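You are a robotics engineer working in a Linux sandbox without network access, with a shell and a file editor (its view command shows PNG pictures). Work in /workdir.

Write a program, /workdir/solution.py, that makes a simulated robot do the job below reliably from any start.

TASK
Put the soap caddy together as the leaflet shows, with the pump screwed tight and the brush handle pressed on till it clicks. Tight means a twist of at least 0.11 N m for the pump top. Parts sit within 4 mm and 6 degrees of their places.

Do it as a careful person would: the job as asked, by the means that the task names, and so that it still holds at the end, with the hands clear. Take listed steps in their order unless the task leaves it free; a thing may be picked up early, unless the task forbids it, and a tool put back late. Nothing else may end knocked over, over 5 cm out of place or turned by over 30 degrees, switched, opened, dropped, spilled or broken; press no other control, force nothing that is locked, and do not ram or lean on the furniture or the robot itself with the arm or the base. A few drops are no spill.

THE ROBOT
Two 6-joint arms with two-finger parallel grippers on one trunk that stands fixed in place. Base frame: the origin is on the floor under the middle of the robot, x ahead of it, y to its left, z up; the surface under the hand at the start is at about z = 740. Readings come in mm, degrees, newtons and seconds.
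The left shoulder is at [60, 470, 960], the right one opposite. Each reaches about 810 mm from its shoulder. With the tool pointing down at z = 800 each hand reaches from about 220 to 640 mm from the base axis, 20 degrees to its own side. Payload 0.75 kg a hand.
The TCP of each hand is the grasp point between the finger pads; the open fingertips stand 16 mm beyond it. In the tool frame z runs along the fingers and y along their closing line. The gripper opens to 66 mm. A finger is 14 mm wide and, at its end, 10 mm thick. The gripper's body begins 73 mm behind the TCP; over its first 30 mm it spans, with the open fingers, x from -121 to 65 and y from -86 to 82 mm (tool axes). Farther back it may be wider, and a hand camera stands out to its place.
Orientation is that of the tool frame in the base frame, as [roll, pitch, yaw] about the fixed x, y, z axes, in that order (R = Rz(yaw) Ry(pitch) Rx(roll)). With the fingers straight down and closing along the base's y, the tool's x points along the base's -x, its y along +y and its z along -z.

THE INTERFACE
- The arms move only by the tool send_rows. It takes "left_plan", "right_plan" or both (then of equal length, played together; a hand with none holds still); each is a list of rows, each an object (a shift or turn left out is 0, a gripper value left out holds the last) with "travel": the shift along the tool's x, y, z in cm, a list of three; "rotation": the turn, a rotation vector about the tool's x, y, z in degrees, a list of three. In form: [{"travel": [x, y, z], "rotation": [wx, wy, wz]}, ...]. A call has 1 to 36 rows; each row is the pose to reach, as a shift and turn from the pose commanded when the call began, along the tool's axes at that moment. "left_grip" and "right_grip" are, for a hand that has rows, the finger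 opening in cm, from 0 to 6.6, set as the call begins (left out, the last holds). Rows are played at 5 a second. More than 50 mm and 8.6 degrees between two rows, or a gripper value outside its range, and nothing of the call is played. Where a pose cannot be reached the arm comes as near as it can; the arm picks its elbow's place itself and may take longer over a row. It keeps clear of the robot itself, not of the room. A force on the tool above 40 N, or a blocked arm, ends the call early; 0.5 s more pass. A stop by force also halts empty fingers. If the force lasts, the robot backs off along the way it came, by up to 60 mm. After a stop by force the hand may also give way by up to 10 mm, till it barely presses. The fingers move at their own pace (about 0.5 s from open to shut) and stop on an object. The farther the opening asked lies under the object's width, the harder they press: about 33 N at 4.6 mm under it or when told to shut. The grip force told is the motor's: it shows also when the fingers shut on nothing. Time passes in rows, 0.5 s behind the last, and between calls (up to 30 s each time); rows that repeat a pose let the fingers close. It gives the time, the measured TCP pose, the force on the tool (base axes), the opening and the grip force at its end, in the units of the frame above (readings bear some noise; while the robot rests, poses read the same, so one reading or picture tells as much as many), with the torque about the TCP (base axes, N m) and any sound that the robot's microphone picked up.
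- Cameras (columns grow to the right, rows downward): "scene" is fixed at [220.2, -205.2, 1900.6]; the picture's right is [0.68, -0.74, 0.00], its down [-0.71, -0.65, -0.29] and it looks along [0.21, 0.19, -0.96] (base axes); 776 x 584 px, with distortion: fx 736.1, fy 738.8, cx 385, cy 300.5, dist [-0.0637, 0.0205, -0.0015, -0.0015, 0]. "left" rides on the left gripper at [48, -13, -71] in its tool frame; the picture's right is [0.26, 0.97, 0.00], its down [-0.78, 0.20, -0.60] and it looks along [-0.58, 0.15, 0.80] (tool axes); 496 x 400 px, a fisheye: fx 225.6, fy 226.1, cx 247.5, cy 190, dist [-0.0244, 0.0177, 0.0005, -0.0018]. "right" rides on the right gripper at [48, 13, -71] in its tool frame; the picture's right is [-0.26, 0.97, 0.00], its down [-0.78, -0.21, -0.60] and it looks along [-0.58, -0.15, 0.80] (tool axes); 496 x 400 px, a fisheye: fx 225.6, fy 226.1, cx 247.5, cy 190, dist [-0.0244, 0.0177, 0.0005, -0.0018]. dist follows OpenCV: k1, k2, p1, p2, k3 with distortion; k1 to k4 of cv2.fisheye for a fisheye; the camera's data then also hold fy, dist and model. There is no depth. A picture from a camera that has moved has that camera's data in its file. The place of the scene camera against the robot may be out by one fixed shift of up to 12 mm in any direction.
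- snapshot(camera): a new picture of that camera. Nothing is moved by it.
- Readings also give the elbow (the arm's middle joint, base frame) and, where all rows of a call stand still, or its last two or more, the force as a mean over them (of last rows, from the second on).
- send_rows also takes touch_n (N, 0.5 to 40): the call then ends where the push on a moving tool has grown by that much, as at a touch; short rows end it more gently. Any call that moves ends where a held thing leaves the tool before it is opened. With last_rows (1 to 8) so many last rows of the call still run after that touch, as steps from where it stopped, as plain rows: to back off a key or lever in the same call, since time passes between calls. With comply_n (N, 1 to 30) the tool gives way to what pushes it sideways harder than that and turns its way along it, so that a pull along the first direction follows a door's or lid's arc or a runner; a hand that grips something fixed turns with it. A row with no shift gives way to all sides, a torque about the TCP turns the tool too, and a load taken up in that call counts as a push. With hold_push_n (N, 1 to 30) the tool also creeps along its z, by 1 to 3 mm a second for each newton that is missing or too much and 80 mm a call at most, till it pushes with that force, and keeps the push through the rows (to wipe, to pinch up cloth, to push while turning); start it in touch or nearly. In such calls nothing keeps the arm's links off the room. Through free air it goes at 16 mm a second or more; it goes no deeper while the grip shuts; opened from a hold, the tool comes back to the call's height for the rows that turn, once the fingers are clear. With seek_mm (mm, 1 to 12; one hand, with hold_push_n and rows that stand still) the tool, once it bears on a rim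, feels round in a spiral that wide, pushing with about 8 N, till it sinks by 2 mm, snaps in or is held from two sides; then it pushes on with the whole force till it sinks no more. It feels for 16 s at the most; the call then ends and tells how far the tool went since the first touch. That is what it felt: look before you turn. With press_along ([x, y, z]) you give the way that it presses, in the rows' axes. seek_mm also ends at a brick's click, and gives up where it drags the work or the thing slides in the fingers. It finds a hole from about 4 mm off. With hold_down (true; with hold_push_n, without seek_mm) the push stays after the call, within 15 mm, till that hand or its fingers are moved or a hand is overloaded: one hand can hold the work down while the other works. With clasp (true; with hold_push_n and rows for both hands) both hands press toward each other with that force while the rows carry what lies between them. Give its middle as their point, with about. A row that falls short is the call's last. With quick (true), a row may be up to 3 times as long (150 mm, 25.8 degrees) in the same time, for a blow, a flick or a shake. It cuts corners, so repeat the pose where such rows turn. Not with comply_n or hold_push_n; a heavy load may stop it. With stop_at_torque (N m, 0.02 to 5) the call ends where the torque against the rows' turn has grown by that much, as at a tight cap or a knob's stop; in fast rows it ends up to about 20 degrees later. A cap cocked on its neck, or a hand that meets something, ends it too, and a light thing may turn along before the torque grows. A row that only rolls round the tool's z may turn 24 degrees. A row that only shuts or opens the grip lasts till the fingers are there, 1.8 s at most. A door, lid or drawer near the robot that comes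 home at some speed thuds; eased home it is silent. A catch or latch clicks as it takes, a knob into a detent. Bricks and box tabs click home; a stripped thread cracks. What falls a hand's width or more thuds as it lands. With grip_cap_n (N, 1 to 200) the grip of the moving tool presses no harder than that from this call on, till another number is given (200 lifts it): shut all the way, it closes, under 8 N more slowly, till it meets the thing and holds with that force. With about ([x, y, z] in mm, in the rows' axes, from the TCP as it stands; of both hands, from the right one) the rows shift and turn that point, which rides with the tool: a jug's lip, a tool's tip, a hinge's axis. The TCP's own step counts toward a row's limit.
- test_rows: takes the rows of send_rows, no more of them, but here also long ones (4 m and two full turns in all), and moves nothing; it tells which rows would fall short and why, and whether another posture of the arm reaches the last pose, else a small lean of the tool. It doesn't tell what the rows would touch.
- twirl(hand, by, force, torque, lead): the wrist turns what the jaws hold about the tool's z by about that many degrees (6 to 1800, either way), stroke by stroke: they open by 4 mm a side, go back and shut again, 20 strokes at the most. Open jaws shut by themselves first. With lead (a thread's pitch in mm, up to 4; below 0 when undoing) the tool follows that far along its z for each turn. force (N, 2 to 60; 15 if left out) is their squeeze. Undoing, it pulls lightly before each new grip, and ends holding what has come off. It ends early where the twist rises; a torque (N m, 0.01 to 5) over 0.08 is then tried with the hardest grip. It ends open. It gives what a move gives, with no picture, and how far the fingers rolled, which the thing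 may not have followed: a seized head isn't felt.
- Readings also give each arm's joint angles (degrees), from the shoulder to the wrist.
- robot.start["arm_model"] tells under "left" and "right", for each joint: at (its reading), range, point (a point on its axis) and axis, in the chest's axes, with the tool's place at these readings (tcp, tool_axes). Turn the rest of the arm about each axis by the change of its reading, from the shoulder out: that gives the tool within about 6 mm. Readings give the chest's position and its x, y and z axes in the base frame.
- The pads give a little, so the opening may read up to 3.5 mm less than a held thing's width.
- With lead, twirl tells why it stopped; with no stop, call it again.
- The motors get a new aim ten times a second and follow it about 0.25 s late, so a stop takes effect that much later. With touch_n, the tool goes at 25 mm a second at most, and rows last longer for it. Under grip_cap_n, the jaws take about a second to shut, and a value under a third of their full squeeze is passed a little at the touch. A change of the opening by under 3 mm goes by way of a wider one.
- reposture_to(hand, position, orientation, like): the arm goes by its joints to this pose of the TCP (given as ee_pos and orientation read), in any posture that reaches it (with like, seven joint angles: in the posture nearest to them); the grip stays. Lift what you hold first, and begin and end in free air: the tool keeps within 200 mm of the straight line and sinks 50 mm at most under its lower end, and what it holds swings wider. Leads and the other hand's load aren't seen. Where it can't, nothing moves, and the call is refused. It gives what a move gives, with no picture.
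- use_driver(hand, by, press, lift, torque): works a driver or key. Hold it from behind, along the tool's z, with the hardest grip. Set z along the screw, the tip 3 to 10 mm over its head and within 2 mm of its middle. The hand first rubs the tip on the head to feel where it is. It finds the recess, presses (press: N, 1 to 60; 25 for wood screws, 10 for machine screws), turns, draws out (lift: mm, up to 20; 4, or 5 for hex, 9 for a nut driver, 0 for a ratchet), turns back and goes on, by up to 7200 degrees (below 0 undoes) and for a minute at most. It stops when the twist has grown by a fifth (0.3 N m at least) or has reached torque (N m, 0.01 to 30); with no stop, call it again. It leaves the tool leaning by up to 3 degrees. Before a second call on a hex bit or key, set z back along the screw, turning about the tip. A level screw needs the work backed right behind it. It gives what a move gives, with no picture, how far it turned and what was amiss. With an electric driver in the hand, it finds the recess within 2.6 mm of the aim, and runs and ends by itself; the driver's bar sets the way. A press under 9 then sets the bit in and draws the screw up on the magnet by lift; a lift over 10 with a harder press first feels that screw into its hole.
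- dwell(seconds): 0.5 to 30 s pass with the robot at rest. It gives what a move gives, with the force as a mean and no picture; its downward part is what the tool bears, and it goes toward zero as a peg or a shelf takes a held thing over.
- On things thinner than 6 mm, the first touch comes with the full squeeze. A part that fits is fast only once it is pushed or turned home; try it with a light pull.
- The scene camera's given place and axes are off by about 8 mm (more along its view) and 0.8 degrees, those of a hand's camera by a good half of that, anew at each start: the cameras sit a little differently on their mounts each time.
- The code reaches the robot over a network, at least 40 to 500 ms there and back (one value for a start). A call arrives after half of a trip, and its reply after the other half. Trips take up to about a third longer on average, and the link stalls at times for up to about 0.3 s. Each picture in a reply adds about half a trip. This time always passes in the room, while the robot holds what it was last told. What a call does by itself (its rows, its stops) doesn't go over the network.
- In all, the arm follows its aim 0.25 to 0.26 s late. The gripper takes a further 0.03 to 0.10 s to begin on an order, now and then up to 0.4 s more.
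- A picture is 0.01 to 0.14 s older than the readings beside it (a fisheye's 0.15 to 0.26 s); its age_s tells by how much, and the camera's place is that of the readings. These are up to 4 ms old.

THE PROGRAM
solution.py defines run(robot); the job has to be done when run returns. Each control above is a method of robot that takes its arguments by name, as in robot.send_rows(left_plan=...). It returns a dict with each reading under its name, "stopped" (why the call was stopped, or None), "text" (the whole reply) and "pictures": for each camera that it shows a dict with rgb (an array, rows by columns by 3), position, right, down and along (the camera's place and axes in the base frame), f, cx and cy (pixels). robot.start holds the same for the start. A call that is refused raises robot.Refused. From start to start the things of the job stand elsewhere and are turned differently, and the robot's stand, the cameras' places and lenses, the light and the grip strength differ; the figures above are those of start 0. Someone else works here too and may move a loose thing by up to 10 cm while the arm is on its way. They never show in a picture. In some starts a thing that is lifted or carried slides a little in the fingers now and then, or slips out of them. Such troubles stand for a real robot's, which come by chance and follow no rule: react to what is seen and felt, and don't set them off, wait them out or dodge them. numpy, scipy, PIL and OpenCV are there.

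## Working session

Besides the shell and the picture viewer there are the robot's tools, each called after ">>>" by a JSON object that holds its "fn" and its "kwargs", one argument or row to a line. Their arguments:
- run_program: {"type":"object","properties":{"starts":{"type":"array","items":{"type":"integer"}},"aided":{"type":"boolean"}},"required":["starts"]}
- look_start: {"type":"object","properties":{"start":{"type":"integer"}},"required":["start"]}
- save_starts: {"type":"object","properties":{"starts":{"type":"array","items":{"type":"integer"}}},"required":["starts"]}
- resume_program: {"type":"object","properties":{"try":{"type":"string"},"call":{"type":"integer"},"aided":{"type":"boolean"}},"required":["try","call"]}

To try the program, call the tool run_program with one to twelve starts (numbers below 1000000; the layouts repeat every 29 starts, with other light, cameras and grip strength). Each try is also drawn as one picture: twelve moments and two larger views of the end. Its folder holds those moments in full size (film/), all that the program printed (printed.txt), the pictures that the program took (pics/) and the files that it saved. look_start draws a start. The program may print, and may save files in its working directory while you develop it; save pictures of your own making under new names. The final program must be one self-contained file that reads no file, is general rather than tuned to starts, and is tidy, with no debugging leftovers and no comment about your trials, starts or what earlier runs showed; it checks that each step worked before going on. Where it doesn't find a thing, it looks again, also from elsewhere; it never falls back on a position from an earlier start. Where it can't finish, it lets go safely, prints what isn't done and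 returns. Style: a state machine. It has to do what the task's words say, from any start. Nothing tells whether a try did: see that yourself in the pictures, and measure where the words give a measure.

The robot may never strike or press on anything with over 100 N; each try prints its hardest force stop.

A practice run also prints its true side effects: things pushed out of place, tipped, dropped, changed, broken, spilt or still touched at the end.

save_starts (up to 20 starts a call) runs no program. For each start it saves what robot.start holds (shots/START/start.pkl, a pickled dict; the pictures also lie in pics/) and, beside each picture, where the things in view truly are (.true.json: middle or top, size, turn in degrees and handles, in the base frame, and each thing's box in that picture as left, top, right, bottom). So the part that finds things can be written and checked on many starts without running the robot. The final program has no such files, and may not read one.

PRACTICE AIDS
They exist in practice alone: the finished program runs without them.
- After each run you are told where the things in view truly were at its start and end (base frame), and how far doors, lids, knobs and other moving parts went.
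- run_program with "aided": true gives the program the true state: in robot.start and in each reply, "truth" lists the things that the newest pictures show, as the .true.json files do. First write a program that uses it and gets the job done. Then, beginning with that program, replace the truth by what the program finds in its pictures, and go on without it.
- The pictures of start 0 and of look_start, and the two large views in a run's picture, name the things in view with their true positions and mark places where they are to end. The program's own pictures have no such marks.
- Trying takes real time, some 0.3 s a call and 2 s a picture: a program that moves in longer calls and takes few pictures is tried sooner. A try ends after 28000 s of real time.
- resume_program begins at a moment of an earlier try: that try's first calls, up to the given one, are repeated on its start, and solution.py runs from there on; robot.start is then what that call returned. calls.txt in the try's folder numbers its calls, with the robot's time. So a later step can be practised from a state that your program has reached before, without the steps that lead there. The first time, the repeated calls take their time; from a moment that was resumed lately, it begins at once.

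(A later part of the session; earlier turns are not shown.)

```bash
cd /workdir && cat src/d_view.py
```

```text
from c_hand import *
# ---------------------------------------------------------------- pictures

# hue, its spread, then the ranges of saturation and of brightness against the mat's
COLOURS = {BAMBOO: (38, 9, 0.25, 1.1, 0.3, 9), GREEN: (125, 30, 0.17, 1.1, 0.12, 9), BROWN: (28, 8, 0.42, 1.1, 0.25, 1.7),
           ORANGE: (20, 7, 0.48, 1.1, 0.3, 9), RED: (4, 8, 0.35, 1.1, 0.3, 9), WOOD: (31, 8, 0.3, 0.8, 0.5, 9),
           BRISTLE: (42, 14, 0.2, 0.8, 0.3, 9)}
MAT = np.array([112.0, 121.0, 127.0])


def ramp(v, edge, width):
    return np.clip(0.5 + (v - edge) / width, 0, 1)


def likeness(raw, gain):
    """How well each pixel suits each material, from 0 to 1; gain balances the picture on the mat's colour."""
    rgb = raw * gain.astype(np.float32)
    glare, blank = ramp(raw.max(2), 240, 24), ramp(raw.min(2), 232, 24)
    hue, saturation, value = cv2.split(cv2.cvtColor(rgb, cv2.COLOR_RGB2HSV))
    value = value / MAT.max()
    warmth = np.log((rgb[..., 0] + 8) / (rgb[..., 2] + 8))
    like = {m: ramp(-np.abs(wrapped(hue - h)), -1.4 * dh - 10 * glare, dh) * ramp(saturation, s0 * (1 - 0.4 * glare), 0.12) * ramp(-saturation, -s1, 0.12)
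            * ramp(value, v0, 0.15) * ramp(-value, -v1, 0.4) for m, (h, dh, s0, s1, v0, v1) in COLOURS.items()}
    pale = ramp(-saturation, -0.3, 0.12)
    like[CREAM] = pale * np.maximum(ramp(warmth, 0.04, 0.1) * ramp(value, 0.8, 0.4), blank)
    like[WHITE] = pale * np.maximum(ramp(warmth, 0.0, 0.1) * ramp(value, 1.1, 0.3), blank)
    like[STEEL] = pale * np.maximum(ramp(warmth, -0.03, 0.08) * ramp(value, 0.5, 0.3), np.maximum(ramp(value, 1.45, 0.3), blank))
    like[BLACK] = like[ROBOT] = ramp(-value, -0.62, 0.25) * ramp(-saturation * value, -0.14, 0.08)
    like[GROUND] = 0 * value
    return np.stack([like[m] for m in range(len(like))], -1).astype(np.float32)


def sampled(image, uv):
    uv = uv.astype(np.float32)
    return cv2.remap(image, uv[..., 0], uv[..., 1], cv2.INTER_LINEAR, borderMode=cv2.BORDER_REPLICATE)


def in_sight(cam, P, margin=4):
    """Pixels of points in the camera's frame, and which of them the picture covers."""
    uv = project(cam, P)
    height, width = cam["rgb"].shape[:2]
    seen = (P[..., 2] > 0.3 * norm(P)) & (uv > margin).all(-1) & (uv < [width - 1 - margin, height - 1 - margin]).all(-1)
    if cam["model"] == "fisheye":
        seen &= norm(uv - [cam["cx"], cam["cy"]]) < width / 2 - 2 - margin
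    return uv, seen


def cast_all(things, eye, rays):
    """How far rays from eye go among things (pairs of shape and pose), and the material that they meet."""
    far, what = np.full(len(rays), np.inf), np.zeros(len(rays), int)
    for shape, M in things:
        v = apply(M, shape.middle) - eye
        k = np.flatnonzero((v @ v - np.maximum(rays @ v, 0) ** 2 < shape.radius**2))
        if len(k):
            f, w = shape.cast(apply(inv(M), eye), rays[k] @ M[:3, :3])
            nearer = f < far[k]
            far[k[nearer]], what[k[nearer]] = f[nearer], w[nearer]
    return far, what


class Edges:
    """The visible edge points of a shape in a picture, each with the picture's edges nearby that might be it."""

    def __init__(self, view, shape, M, things, reach):
        """M is the shape's pose and things are all that can hide it, in the camera's frame."""
        points, stretches, smooth = shape.samples(inv(M)[:3, 3])
        lever, P, along = points - shape.middle, apply(M, points), stretches @ M[:3, :3].T
        uv, seen = in_sight(view.cam, P)
        seen[seen] = cast_all(things, np.zeros(3), unit(P[seen]))[0] > norm(P[seen]) - 1.5
        lever, P, along, uv, smooth = lever[seen], P[seen], along[seen], uv[seen], smooth[seen]
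        rate = np.stack([project(view.cam, P + 0.01 * e) - uv for e in I3], -1) / 0.01
        tangent = np.einsum("nij,nj->ni", rate, along)
        normal = unit(tangent)[:, ::-1] * [-1, 1]
        across = np.einsum("ni,nij->nj", normal, rate)
        pixel = across / norm(across)[:, None] ** 2
        sides = [cast_all(things, np.zeros(3), unit(P + u * 1.5 * pixel)) for u in SIDES]
        keep = (norm(tangent) > 0.5) & ~(smooth & (sides[0][1] == sides[1][1]))
        for far, what in sides:
            keep &= (far > norm(P) - 12) | ((what != ROBOT) & (far > norm(P) - 40))
        push = (across @ M[:3, :3])[keep]
        self.rates = np.c_[push, np.radians(np.cross(lever[keep], push))]
        self.uv, self.normal = uv[keep], normal[keep]
        self.length = np.minimum(norm(tangent[keep]), 12.0)
        self.noise = np.hypot(0.3, 0.12 * norm(push))
        self.telling = self.length * np.where(sides[0][1] == sides[1][1], 0.3, 1.0)[keep]
        self.count = len(self.uv)
        if self.count:
            self._find(view, [what[keep] for _, what in sides], reach)

    def _find(self, view, materials, reach):
        d = np.arange(-2 * int(reach) - 6, 2 * int(reach) + 7) / 2
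        line = self.uv[:, None] + d[None, :, None] * self.normal[:, None]
        side = (self.normal[:, ::-1] * [-1, 1])[:, None]
        strip = sum(sampled(view.rgb, line + o * side) for o in (-1, 0, 1)) / 3
        step = norm(strip[:, 2:] - strip[:, :-2]) / (strip[:, 1:-1].max(2) + 50)
        before, here, after = step[:, 2:-4], step[:, 3:-3], step[:, 4:-2]
        offset = d[4:-4] + 0.25 * (before - after) / np.minimum(before - 2 * here + after, -1e-6)
        score = ((here > before) & (here >= after)) * here**2 / (here**2 + 0.055**2)
        col, row = np.moveaxis(np.clip(np.rint(line).astype(int), 0, np.array(view.rgb.shape[1::-1]) - 1), -1, 0)
        a, b = (m[:, None] for m in materials)
        low, high = (row[:, :-8], col[:, :-8]), (row[:, 8:], col[:, 8:])
        suits_a = np.where(a == GROUND, 1 - 0.6 * view.like[(*low, b)], view.like[(*low, a)])
        suits_b = np.where(b == GROUND, 1 - 0.6 * view.like[(*high, a)], view.like[(*high, b)])
        score = score * np.where(a == b, 0.1 + 0.7 * np.maximum(suits_a, suits_b), (0.2 + 0.8 * suits_a) * (0.2 + 0.8 * suits_b))
        best = np.argsort(-score, axis=1)[:, :5]
        self.score = np.take_along_axis(score, best, 1)
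        self.offset = np.where(self.score > 0, np.take_along_axis(offset, best, 1), 99)

    def support(self, moves, blur):
        """For each move of the shape (six numbers), how well each candidate edge is met."""
        miss = self.offset - (moves @ self.rates.T)[..., None]
        return self.score * np.exp(-0.5 * (miss / np.hypot(blur, self.noise)[:, None]) ** 2)

    def worth(self, moves, blur):
        return np.log(1 + self.support(moves, blur).max(-1) / 0.15) @ self.length / 12

    def settle(self, moves, mean, spread, blurs, trust):
        """Slides each move onto the edges under a prior; gives the moves and the information in the edges."""
        prior = np.linalg.inv(spread)
        for blur in blurs:
            met = self.support(moves, blur)
            sharp = met**2
            aim = (sharp * self.offset).sum(-1) / (sharp.sum(-1) + 1e-12)
            weight = met.max(-1) / (met.max(-1) + 0.15) * self.length * trust / (self.noise**2 + 0.25 * blur**2)
            information = np.einsum("kn,ni,nj->kij", weight, self.rates, self.rates)
            moves = np.linalg.solve(information + prior, ((weight * aim) @ self.rates + prior @ mean)[..., None])[..., 0]
        return moves, information


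class View:
    """One picture with its colours balanced on the mat."""

    def __init__(self, camera, cam, eye, arms, gain):
        self.camera, self.cam, self.eye, self.arms = camera, cam, eye, arms
        ground = np.stack(np.meshgrid(np.arange(270.0, 620, 6), np.arange(-290.0, 300, 6), [TABLE]), -1).reshape(-1, 3)
        uv, seen = in_sight(cam, apply(inv(eye), ground))
        rgb = cam["rgb"][uv[seen, 1].astype(int), uv[seen, 0].astype(int)] + 1.0
        tint = rgb / rgb.mean(1, keepdims=True) * gain / gain.mean() - MAT / MAT.mean()
        mat = (norm(tint) < 0.1) & (rgb.mean(1) > 55) & (rgb.mean(1) < 200)
        if mat.sum() > 200:
            cool = tint[:, 0] - tint[:, 2]
            mat &= cool < np.percentile(cool[mat], 25) + 0.06
            gain = MAT / np.median(rgb[mat], axis=0)
        self.gain = gain
        self.rgb = cam["rgb"].astype(np.float32)
        self.like = likeness(cv2.GaussianBlur(self.rgb, (0, 0), 0.6), gain)

    def discount(self, earlier, things):
        """Rules out the pixels that look as they did in an earlier picture of a fixed camera, but for where things lay then."""
        now, then = (cv2.GaussianBlur(view.rgb * view.gain.astype(np.float32), (0, 0), 1) for view in (self, earlier))
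        same = ramp(-norm(now - then) / (then.max(2) + 30), -0.12, 0.08)
        covered = np.zeros(same.shape, np.uint8)
        for shape, M in things:
            cv2.fillConvexPoly(covered, cv2.convexHull(project(self.cam, apply(inv(self.eye) @ M, shape.corners)).astype(np.int32)), 1)
        self.like *= (1 - same * (1 - cv2.dilate(covered, np.ones((9, 9)))))[..., None]

    def evidence(self, points, materials, things):
        """How much the picture speaks for (1) or against (-1) each of a part's materials at each point, and which points it shows."""
        P = apply(inv(self.eye), points)
        uv, seen = in_sight(self.cam, P, 1)
        col, row = np.rint(uv[seen]).astype(int).T
        first, which = np.unique(row // 2 * 1000 + col // 2, return_index=True, return_inverse=True)[1:]
        far, what = (a[which] for a in cast_all(things + self.arms, self.eye[:3, 3], unit(points[seen][first] - self.eye[:3, 3])))
        like = self.like[..., materials][row, col]
        taken = self.like[row, col, what] * (what != ROBOT)
        votes = np.zeros((len(points), len(materials)), np.float32)
        votes[seen] = np.maximum(like, 0.7 * like.max(1, keepdims=True)) * (2 - taken[:, None]) - 1
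        seen[seen] = far > norm(P[seen]) - 2
        return votes * seen[:, None], seen

    def search(self, eye, group, blockers, poses, radius, cell=2.0):
        """Slides each of the poses over the table within radius, matching the colours of the group's silhouette.

        The group is a list of shapes with their poses against its first. Gives (score, pose) for each pose.
        """
        main = group[0][0]
        centre = apply(poses[0], main.middle)
        half = int((main.radius * 1.25 + 22) / cell)
        span = np.arange(-half - int(radius / cell), half + int(radius / cell) + 1) * cell
        plane = centre + np.stack(np.meshgrid(span, span, [0.0]), -1)[:, :, 0]
        uv, seen = in_sight(self.cam, apply(inv(eye), plane), 1)
        rays = plane[::3, ::3] - eye[:3, 3]
        far, other = (a.reshape(rays.shape[:2]) for a in cast_all(blockers, eye[:3, 3], unit(rays).reshape(-1, 3)))
        free, other = (a.repeat(3, 0).repeat(3, 1)[:len(span), :len(span)] for a in (far > norm(rays), other))
        like = np.dstack([sampled(self.like[..., m], uv) for m in range(ROBOT + 1)])
        taken = np.take_along_axis(like, other[..., None], 2)[..., 0] * (other != ROBOT)
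        materials = {s[0] for shape, _ in group for s in shape.solids}
        evidence = {m: (2 * like[..., m] * (1 - taken) - 1) * (seen & free) for m in materials}
        found = []
        for M in poses:
            labels = np.zeros((2 * half + 1, 2 * half + 1), np.uint8)
            solids = [(s[0], apply(M @ place, s[1]) - eye[:3, 3]) for shape, place in group for s in shape.solids]
            for material, v in sorted(solids, key=lambda s: -norm(s[1].mean(0))):
                flat = eye[:2, 3] + v[:, :2] * (centre[2] - eye[2, 3]) / np.minimum(v[:, 2:], -20) - centre[:2]
                cv2.fillConvexPoly(labels, cv2.convexHull(np.rint((flat / cell + half) * 16).astype(np.int32)), material, shift=4)
            score, total = 0, 1e-6
            for m in materials:
                inside = (labels == m).astype(np.float32)
                band = cv2.dilate(inside, np.ones((9, 9))) * (labels == 0)
                weight = np.sqrt(inside.sum())
                template = weight * (inside / (inside.sum() + 1) - band / (band.sum() + 1))
                score, total = score + cv2.matchTemplate(evidence[m], template, cv2.TM_CCORR), total + 2 * weight
            _, best, _, at = cv2.minMaxLoc(score / total)
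            found.append((best, shifted(M, [*((np.array(at) - len(score) // 2) * cell), 0])))
        return sorted(found, key=lambda f: -f[0])
```

```bash
cd /workdir && cat src/e_world.py
```

```text
from d_view import *
# ---------------------------------------------------------------- the estimate of the world

MOUNT = {"left": pose((48.0, -12.7, -70.0), from_vector((-31.15, -23.96, 72.45))),
         "right": pose((48.0, 12.8, -70.5), from_vector((-25.68, -33.37, 100.82)))}
JOINT_ERROR = np.array([1.5, 1.0, 1.2, 3.0, 2.0, 3.0])
JOINT_PLAY = np.array([0.2, 0.2, 0.25, 0.35, 0.35, 0.35])
PICTURE_ERROR = np.diag([0.08, 0.08, 0.08, 0.05, 0.05, 0.05]) ** 2


# How each part lies on the table: its poses at yaw 0, the yaws worth trying, and the doubt in its height and lean.
FLAT = (0.2, 0.2)
ANY_YAW, HALF_TURN = range(0, 360, 10), range(0, 180, 10)
RESTS = {"leaflet": ([I4], range(-105, -74, 3), (4.0, 1.5)), "dish": ([I4], ANY_YAW, FLAT), "frame": ([I4], HALF_TURN, FLAT),
         "grid": ([I4], HALF_TURN, FLAT), "stand": ([I4], ANY_YAW, FLAT),
         "bottle": ([I4], [0], FLAT), "handle": ([I4], [0], FLAT), "head": ([I4], [0], FLAT),
         "rail": ([pose((0, 0, 4.0), rot_x(-87.9))], ANY_YAW, (0.7, 0.7)),
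         "pump": ([pose((0, 0, 26.0), rot_y(98) @ rot_z(a)) for a in (-13, 193)], ANY_YAW, (5.0, 12.0))}


REVERSIBLE = ("grid", "frame", "partition 1", "partition 2")
PLACED = (*REVERSIBLE, "bottle", "pump", "head", "handle", "rail")


def resting(name, rest, xy, yaw):
    """The pose of a part that lies on the table in this way with its middle over xy."""
    M = pose((0, 0, TABLE), rot_z(yaw)) @ rest
    return shifted(M, [*(xy - apply(M, SHAPES[name].middle)[:2]), 0])


def upright(name, M):
    """The same pose, but the right way up if the part is alike at both ends."""
    middle = SHAPES[name].middle
    return M @ pose(middle, rot_x(180)) @ pose(-middle) if M[2, 2] < 0 and name in REVERSIBLE else M


def unlike(name, A, B):
    """How far the surface of a part at one pose strays from that at another."""
    return SHAPES[name].distances(apply(inv(B) @ A, SHAPES[name].skin[:, :3])).max()


def spun(M, point, angles):
    """Pose M turned about the vertical through a point, by each of the angles."""
    return [pose(point, rot_z(a)) @ shifted(M, -point) for a in angles]


def camera_pose(cam):
    return pose(cam["position"], Rotation.from_matrix(np.column_stack([cam[k] for k in ("right", "down", "along")])).as_matrix())


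class World:
    """A Kalman filter over the errors of both arms, of the cameras' mounts and of the parts' poses.

    Each part's pose is kept against its holder: the table (None), a hand or another part.
    """

    def __init__(self, scene):
        keys = ["scene"] + [(hand, k) for hand in HANDS for k in ("joints", "play", "mount")] + list(SHAPES)
        self.block = {key: np.arange(6 * i, 6 * i + 6) for i, key in enumerate(keys)}
        self.x, self.P = np.zeros(6 * len(keys)), np.zeros((6 * len(keys), 6 * len(keys)))
        self.scene = camera_pose(scene)
        self.forget("scene", [8, 8, 12, 0.7, 0.7, 0.7])
        for hand in HANDS:
            self.forget((hand, "joints"), JOINT_ERROR)
            self.forget((hand, "play"), JOINT_PLAY)
            self.forget((hand, "mount"), [3.8, 3.0, 4.5, 0.3, 0.25, 0.3])
        self.base, self.holder, self.q, self.opening, self.lost = {}, {}, {}, {}, []
        self.gain = {camera: np.ones(3) for camera in ("scene", *HANDS)}
        self.random = np.random.default_rng(0)

    # -- bookkeeping

    def forget(self, key, sigma):
        k = self.block[key]
        self.x[k], self.P[k], self.P[:, k] = 0, 0, 0
        self.P[k, k] = np.square(sigma)

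    def loosen(self, key, sigma):
        self.P[self.block[key], self.block[key]] += np.square(sigma)

    def put(self, name, M, holder, sigma):
        """Sets a part's pose (given in the base frame); sigma is its doubt along and about the holder's axes."""
        self.base[name], self.holder[name] = M if holder is None else inv(self.where(holder)) @ M, holder
        self.forget(name, sigma)

    def swap(self, a, b):
        """Exchanges the names of two like parts."""
        order = np.arange(len(self.x))
        order[self.block[a]], order[self.block[b]] = self.block[b], self.block[a]
        self.x, self.P = self.x[order], self.P[np.ix_(order, order)]
        for table in (self.base, self.holder):
            table[a], table[b] = table[b], table[a]

    def read(self, hand, q, opening):
        """Takes an arm's readings; the play in its joints is known the less the farther they have moved."""
        if hand in self.q:
            moved = np.abs(q - self.q[hand])
            keep = np.exp(-(moved + 0.2 * moved.max()) / 40)
            k = self.block[hand, "play"]
            self.x[k] *= keep
            self.P[k] *= keep[:, None]
            self.P[:, k] *= keep
            self.loosen((hand, "play"), JOINT_PLAY * np.sqrt(1 - keep**2))
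        self.q[hand], self.opening[hand] = q, opening

    def joint_error(self, hand, x=None):
        x = self.x if x is None else x
        return x[self.block[hand, "joints"]] + x[self.block[hand, "play"]]

    def joints(self, hand, x=None):
        """An arm's true joint angles."""
        return self.q[hand] + self.joint_error(hand, x)

    def where(self, name, x=None):
        """The pose of a part or of a hand's tool."""
        x = self.x if x is None else x
        if name in HANDS:
            return forward(name, self.joints(name, x))
        d, M, middle = x[self.block[name]], self.base[name], SHAPES[name].middle
        R = from_vector(d[3:]) @ M[:3, :3]
        M = pose(apply(M, middle) + d[:3] - R @ middle, R)
        return M if self.holder[name] is None else self.where(self.holder[name], x) @ M

    def mount(self, hand, x=None):
        d = (self.x if x is None else x)[self.block[hand, "mount"]]
        return pose(MOUNT[hand][:3, 3] + d[:3], from_vector(d[3:]) @ MOUNT[hand][:3, :3])

    def eye(self, camera, x=None):
        if camera == "scene":
            return self.scene @ nudge((self.x if x is None else x)[self.block["scene"]])
        return self.where(camera, x) @ self.mount(camera, x)

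    def shape(self, name):
        return finger_shape(round(4 * self.opening[name]) / 4) if name in HANDS else SHAPES[name]

    def riders(self, name):
        """All parts that move with this part or hand."""
        direct = [n for n in self.base if self.holder[n] == name]
        return direct + [n for d in direct for n in self.riders(d)]

    def known(self):
        """The parts that aren't lost."""
        gone = self.lost + [n for name in self.lost for n in self.riders(name)]
        return [n for n in self.base if n not in gone]

    def parts(self, without=(), x=None):
        """Shape and pose of the parts."""
        return [(SHAPES[n], self.where(n, x)) for n in self.known() if n not in without]

    def arm(self, hand, x=None):
        return arm_things(hand, self.joints(hand, x), self.opening[hand])

    def scenery(self, camera, without=(), x=None):
        """All that can get into a camera's view."""
        return self.parts(without, x) + self.arms_in_view(camera, x)

    def arms_in_view(self, camera, x=None):
        return [thing for hand in HANDS for thing in self.arm(hand, x)[:1 if hand == camera else 4]]

    def causes(self, name):
        """The blocks of the state that a pose depends on."""
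        if name is None:
            return []
        if name in HANDS:
            return [(name, "joints"), (name, "play")]
        return [name] + (self.causes(self.holder[name]) if name != "scene" else [])

    def linearised(self, function, keys, x):
        """A pose that depends on the state, and its rates of change in its own axes."""
        M, H = function(x), np.zeros((6, len(x)))
        back = inv(M)
        for i in np.concatenate([self.block[k] for k in set(keys)]):
            y = x.copy()
            y[i] += 1e-3
            D = (back @ function(y) - I4) / 1e-3
            H[:, i] = np.r_[D[:3, 3], np.degrees([D[2, 1], D[0, 2], D[1, 0]])]
        return M, H

    def seen_from(self, camera, name, x):
        """The pose of a thing's middle in a camera's frame, linearised."""
        keys = self.causes(name) + self.causes(camera) + ([(camera, "mount")] if camera in HANDS else [])
        middle = pose(self.shape(name).middle)
        return self.linearised(lambda y: inv(self.eye(camera, y)) @ self.where(name, y) @ middle, keys, x)

    def doubt(self, name, point, other):
        """The covariance of a point of one thing, and of its turn, against another thing, in the first one's axes."""
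        keys = self.causes(name) + self.causes(other)
        H = self.linearised(lambda y: inv(self.where(other, y)) @ self.where(name, y) @ pose(point), keys, self.x)[1]
        return H @ self.P @ H.T

    # -- looking

    def view(self, camera, cam):
        view = View(camera, cam, self.eye(camera), self.arms_in_view(camera), self.gain[camera])
        self.gain[camera] = view.gain
        return view

    def edges(self, view, name, x, reach):
        back = inv(self.eye(view.camera, x))
        things = [(shape, back @ M) for shape, M in self.scenery(view.camera, x=x)]
        return Edges(view, self.shape(name), back @ self.where(name, x), things, reach)

    def fit(self, view, name, guess=None):
        """Fits a thing's edges in a picture, from the estimate or from a guess at its pose.

        Gives the share of its edges that were met, their length in pixels, and the state and covariance that follow.
        """
        x = self.x
        M, H = self.seen_from(view.camera, name, x)
        cloud = H @ self.P @ H.T + PICTURE_ERROR
        if guess is not None:
            aim = inv(self.eye(view.camera)) @ guess @ pose(self.shape(name).middle)
            share = np.linalg.inv(cloud + np.diag([2.0, 2, 2, 3, 3, 3]) ** 2)
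            x, cloud = x + self.P @ H.T @ share @ between(M, aim), cloud - cloud @ share @ cloud
        for turn in range(3):
            M, H = self.seen_from(view.camera, name, x)
            spread, mean = H @ self.P @ H.T + PICTURE_ERROR, H @ (self.x - x)
            moves, blurs, reach = np.zeros((1, 6)), (1.0, 0.7, 0.5, 0.4), 4
            if turn == 0:
                rates = self.edges(view, name, x, 1).rates
                if len(rates) < 8:
                    return 0.0, 0.0, self.x, self.P
                wide = np.sqrt(np.percentile(np.einsum("ni,ij,nj->n", rates, cloud, rates), 80))
                reach = np.clip(3 * wide, 4, 30)
            edges = self.edges(view, name, x, reach)
            if edges.count < 8:
                return 0.0, 0.0, self.x, self.P
            if turn == 0 and wide > 0.6:
                blur = np.clip(wide / 3, 0.8, 3.5)
                moves = self.random.multivariate_normal(np.zeros(6), 1.3 * cloud, int(np.clip(150 * wide, 100, 1200)), method="eigh")
                moves = np.r_[moves[np.argsort(-edges.worth(moves, blur))[:15]], np.zeros((1, 6))]
                blurs = np.geomspace(blur, 0.5, 7)
            trust = 1 / 12 if turn == 0 else 1 / (12 + edges.length.sum() / 20)
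            moves, information = edges.settle(moves, mean, spread, blurs, trust)
            strain = np.einsum("ki,ij,kj->k", moves - mean, np.linalg.inv(spread), moves - mean)
            k = np.argmax(edges.worth(moves, 0.5) - strain / 2)
            x = self.x + self.P @ H.T @ np.linalg.solve(spread, moves[k] - mean)
        met = np.minimum(edges.support(moves[k], 0.7).max(-1) / 0.4, 1) @ edges.telling
        information = information[k]
        link = self.P @ H.T
        P = self.P - link @ np.linalg.solve(np.eye(6) + information @ spread, information) @ link.T
        self.last = (edges, moves[k], strain[k])  # DEV
        return met / edges.telling.sum(), edges.length.sum(), x, (P + P.T) / 2

    def find_fingers(self, view):
        """Learns how a hand's camera sits from the dark outline of the fingers. Gives whether they fitted."""
        hand, k = view.camera, self.block[view.camera, "mount"]
        points, along, _ = self.shape(hand).samples(np.zeros(3))
        back = inv(self.mount(hand))
        uv = project(view.cam, apply(back, points))
        normal = unit(project(view.cam, apply(back, points + 0.01 * along)) - uv)[:, ::-1] * [-1, 1]
        normal *= np.sign(points[:, 1:2])
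        shifts = np.stack(np.meshgrid(*(np.arange(-n, n + 1.0) for n in (14, 11, 16))), -1).reshape(-1, 3)
        light = cv2.GaussianBlur(np.log(view.rgb.max(2) + 15) - view.like[..., ROBOT], (0, 0), 1)
        uv = project(view.cam, apply(back, points[::2] - shifts[:, None]))
        contrast = np.tanh(sampled(light, uv + 2 * normal[::2]) - sampled(light, uv - 2 * normal[::2])).mean(1)
        before = self.x, self.P
        self.x, self.P = self.x.copy(), self.P.copy()
        self.x[k[:3]] += shifts[contrast.argmax()]
        self.P[k[:3], k[:3]] = 1.2**2
        share, _, self.x, self.P = self.fit(view, hand)
        if share < 0.75:
            self.x, self.P = before
        return share >= 0.75

    def refine(self, view, name):
        """Fits a thing where it is expected, and takes the fit over if it is good. Gives whether it was."""
        rates = self.edges(view, name, self.x, 1).rates
        if len(rates) < 8:
            return False
        H = self.seen_from(view.camera, name, self.x)[1]
        guess = None
        if name in RESTS and np.percentile(np.einsum("ni,ij,nj->n", rates, H @ self.P @ H.T, rates), 80) > 7**2:
            middle = apply(self.where(name), SHAPES[name].middle)
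            score, guess = self.search(view, name, spun(self.where(name), middle, (-6, -3, 0, 3, 6)), 60)[0]
            if score < 0.25:
                return False
        if name in RESTS and self.holder[name] is None:
            height, lean = RESTS[name][2]
            self.loosen(name, [0.3, 0.3, height / 20, lean / 10, lean / 10, 0.2])
        share, length, x, P = self.fit(view, name, guess)
        self.note = f"{name} {share:.2f}/{self.last[2]:.0f}" if length else ""  # DEV
        if share < 0.6 or length < 40:
            return False
        self.x, self.P = x, P
        return True

    def look(self, view, first=()):
        """Refines all parts that show well in a picture, the largest first. Gives the names of those that fitted."""
        size = {n: self.edges(view, n, self.x, 1).length.sum() for n in self.known() if n != "leaflet"}
        order = sorted((n for n in size if size[n] > 150 or n in first), key=lambda n: (n not in first, -size[n]))
        self.notes = []  # DEV
        seen = []
        for name in order:
            self.note = name + " -"  # DEV
            if self.refine(view, name):
                seen.append(name)
            self.notes.append(self.note)  # DEV
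        return seen

    def search(self, view, name, poses, radius, cell=2.0):
        """The poses, each moved over the table to where the colours of the part and its riders suit best."""
        group = [name] + self.riders(name)
        shapes = [(SHAPES[n], inv(self.where(name)) @ self.where(n)) for n in group]
        return view.search(self.eye(view.camera), shapes, self.scenery(view.camera, group), poses, radius, cell)

    def find(self, view, name, spots, radius):
        """Searches for a part that lies on the table near one of the spots, and keeps it if it is found."""
        rests, yaws, (height, lean) = RESTS[name]
        before = self.x, self.P, dict(self.base), dict(self.holder)
        sigma = [25, 25, height, lean, lean, 10]
        self.x, self.P = self.x.copy(), self.P.copy()
        self.put(name, I4, None, sigma)
        if name == "stand" and name not in before[2]:
            for i, slot in enumerate(STAND_SLOTS):
                self.put(f"partition {i + 1}", slot, name, [0.5, 1, 0.2, 0.5, 1.5, 1])
        rough = [self.search(view, name, [resting(name, r, xy, a) for a in yaws], radius, 3.0)[0]
                 for xy in spots for r in rests]
        rough = [M for score, M in sorted(rough, key=lambda f: -f[0])[:4] if score > 0.15]
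        trials = []
        for M, flip in itertools.product(rough, (0, 180) if name in ("dish", "stand") else (0,)):
            middle = apply(M, SHAPES[name].middle)
            score, M = self.search(view, name, spun(M, middle, flip + np.arange(-9, 10, 3) if len(yaws) > 1 else [0]), 14)[0]
            if score > 0.2 and not any(norm(between(M, t[2])) < 5 for t in trials):
                self.put(name, M, None, sigma)
                share, length, x, P = self.fit(view, name, M)
                trials.append((score + share * (length > 30), share, M, x, P))
        self.trials = sorted([t[:2] for t in trials])[::-1]  # DEV
        best = max(trials, key=lambda t: t[0], default=None)
        if best is None or best[0] < 1.0 or best[1] < 0.5:
            self.x, self.P, self.base, self.holder = before
            return False
        self.base[name], self.x, self.P = best[2:]
        self.loosen(name, [2, 2, height / 2, lean / 1.5, lean / 1.5, 2])
        return True


    def hunt(self, views, name, low, high, cell):
        """The likeliest poses of a lost part, in any attitude, within a box: where the pictures agree on its colours."""
        skin = SHAPES[name].skin
        materials, kind = np.unique(skin[:, 3].astype(int), return_inverse=True)
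        grid = np.stack(np.meshgrid(*(np.arange(a, b, cell) for a, b in zip(low, high)), indexing="ij"), -1)
        votes, seen = zip(*(view.evidence(grid.reshape(-1, 3), materials, self.parts()) for view in views))
        field = ((sum(votes) - 0.2) / (sum(seen)[:, None] + 0.5)).astype(np.float32).reshape(*grid.shape[:3], -1)
        field = np.pad(field, [(1, 1)] * 3 + [(0, 0)], constant_values=-1)
        soft = gaussian_filter(np.maximum(field, 0), [4 / cell] * 3 + [0], mode="constant") + 0.1 * field

        def score(field, middles, turns):
            cells = (middles[:, None] + (skin[:, :3] - SHAPES[name].middle) @ turns.transpose(0, 2, 1) - low) / cell + 1.5
            return field[(*np.moveaxis(np.clip(cells.astype(int), 0, np.array(field.shape[:3]) - 1), -1, 0), kind)].mean(1)

        count, random = 3000, self.random
        level = np.array([1, 1, 1] if name in PLACED else [0, 0, 1])
        weight = np.maximum(soft[1:-1, 1:-1, 1:-1].max(3).ravel(), 0).astype(float) ** 2 + 1e-12
        angles = random.uniform(0, 360, (count, 3))
        angles[::2, :2] = np.round(angles[::2, :2] / 90) * 90
        turns = Rotation.from_euler("xyz", angles * level, degrees=True).as_matrix()
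        on_skin = skin[random.integers(len(skin), size=count), :3] - SHAPES[name].middle
        middles = grid.reshape(-1, 3)[random.choice(len(weight), count, p=weight / weight.sum())] - np.einsum("nij,nj->ni", turns, on_skin)
        for step, size in enumerate(np.geomspace(14, 1.0, 9)):
            stage = soft if step < 6 else field
            scores = score(stage, middles, turns)
            keep = np.argsort(-scores)[:max(60, count >> step)]
            middles, turns, scores = middles[keep], turns[keep], scores[keep]
            for _ in range(5 + 5 * step):
                shift, turn = random.normal(0, size, (2, len(keep), 3)) * random.uniform(0, 1, (2, len(keep), 1))
                turned = Rotation.from_rotvec(turn * level * 1.3 / SHAPES[name].radius).as_matrix() @ turns
                tried = score(stage, middles + shift, turned)
                better = tried > scores
                middles[better], turns[better], scores[better] = (middles + shift)[better], turned[better], tried[better]
        found = []
        for k in np.argsort(-scores):
            M = upright(name, pose(middles[k] - turns[k] @ SHAPES[name].middle, turns[k]))
            if len(found) < 5 and all(unlike(name, M, N) > 6 for _, N in found):
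                found.append((scores[k], M))
        return found
```

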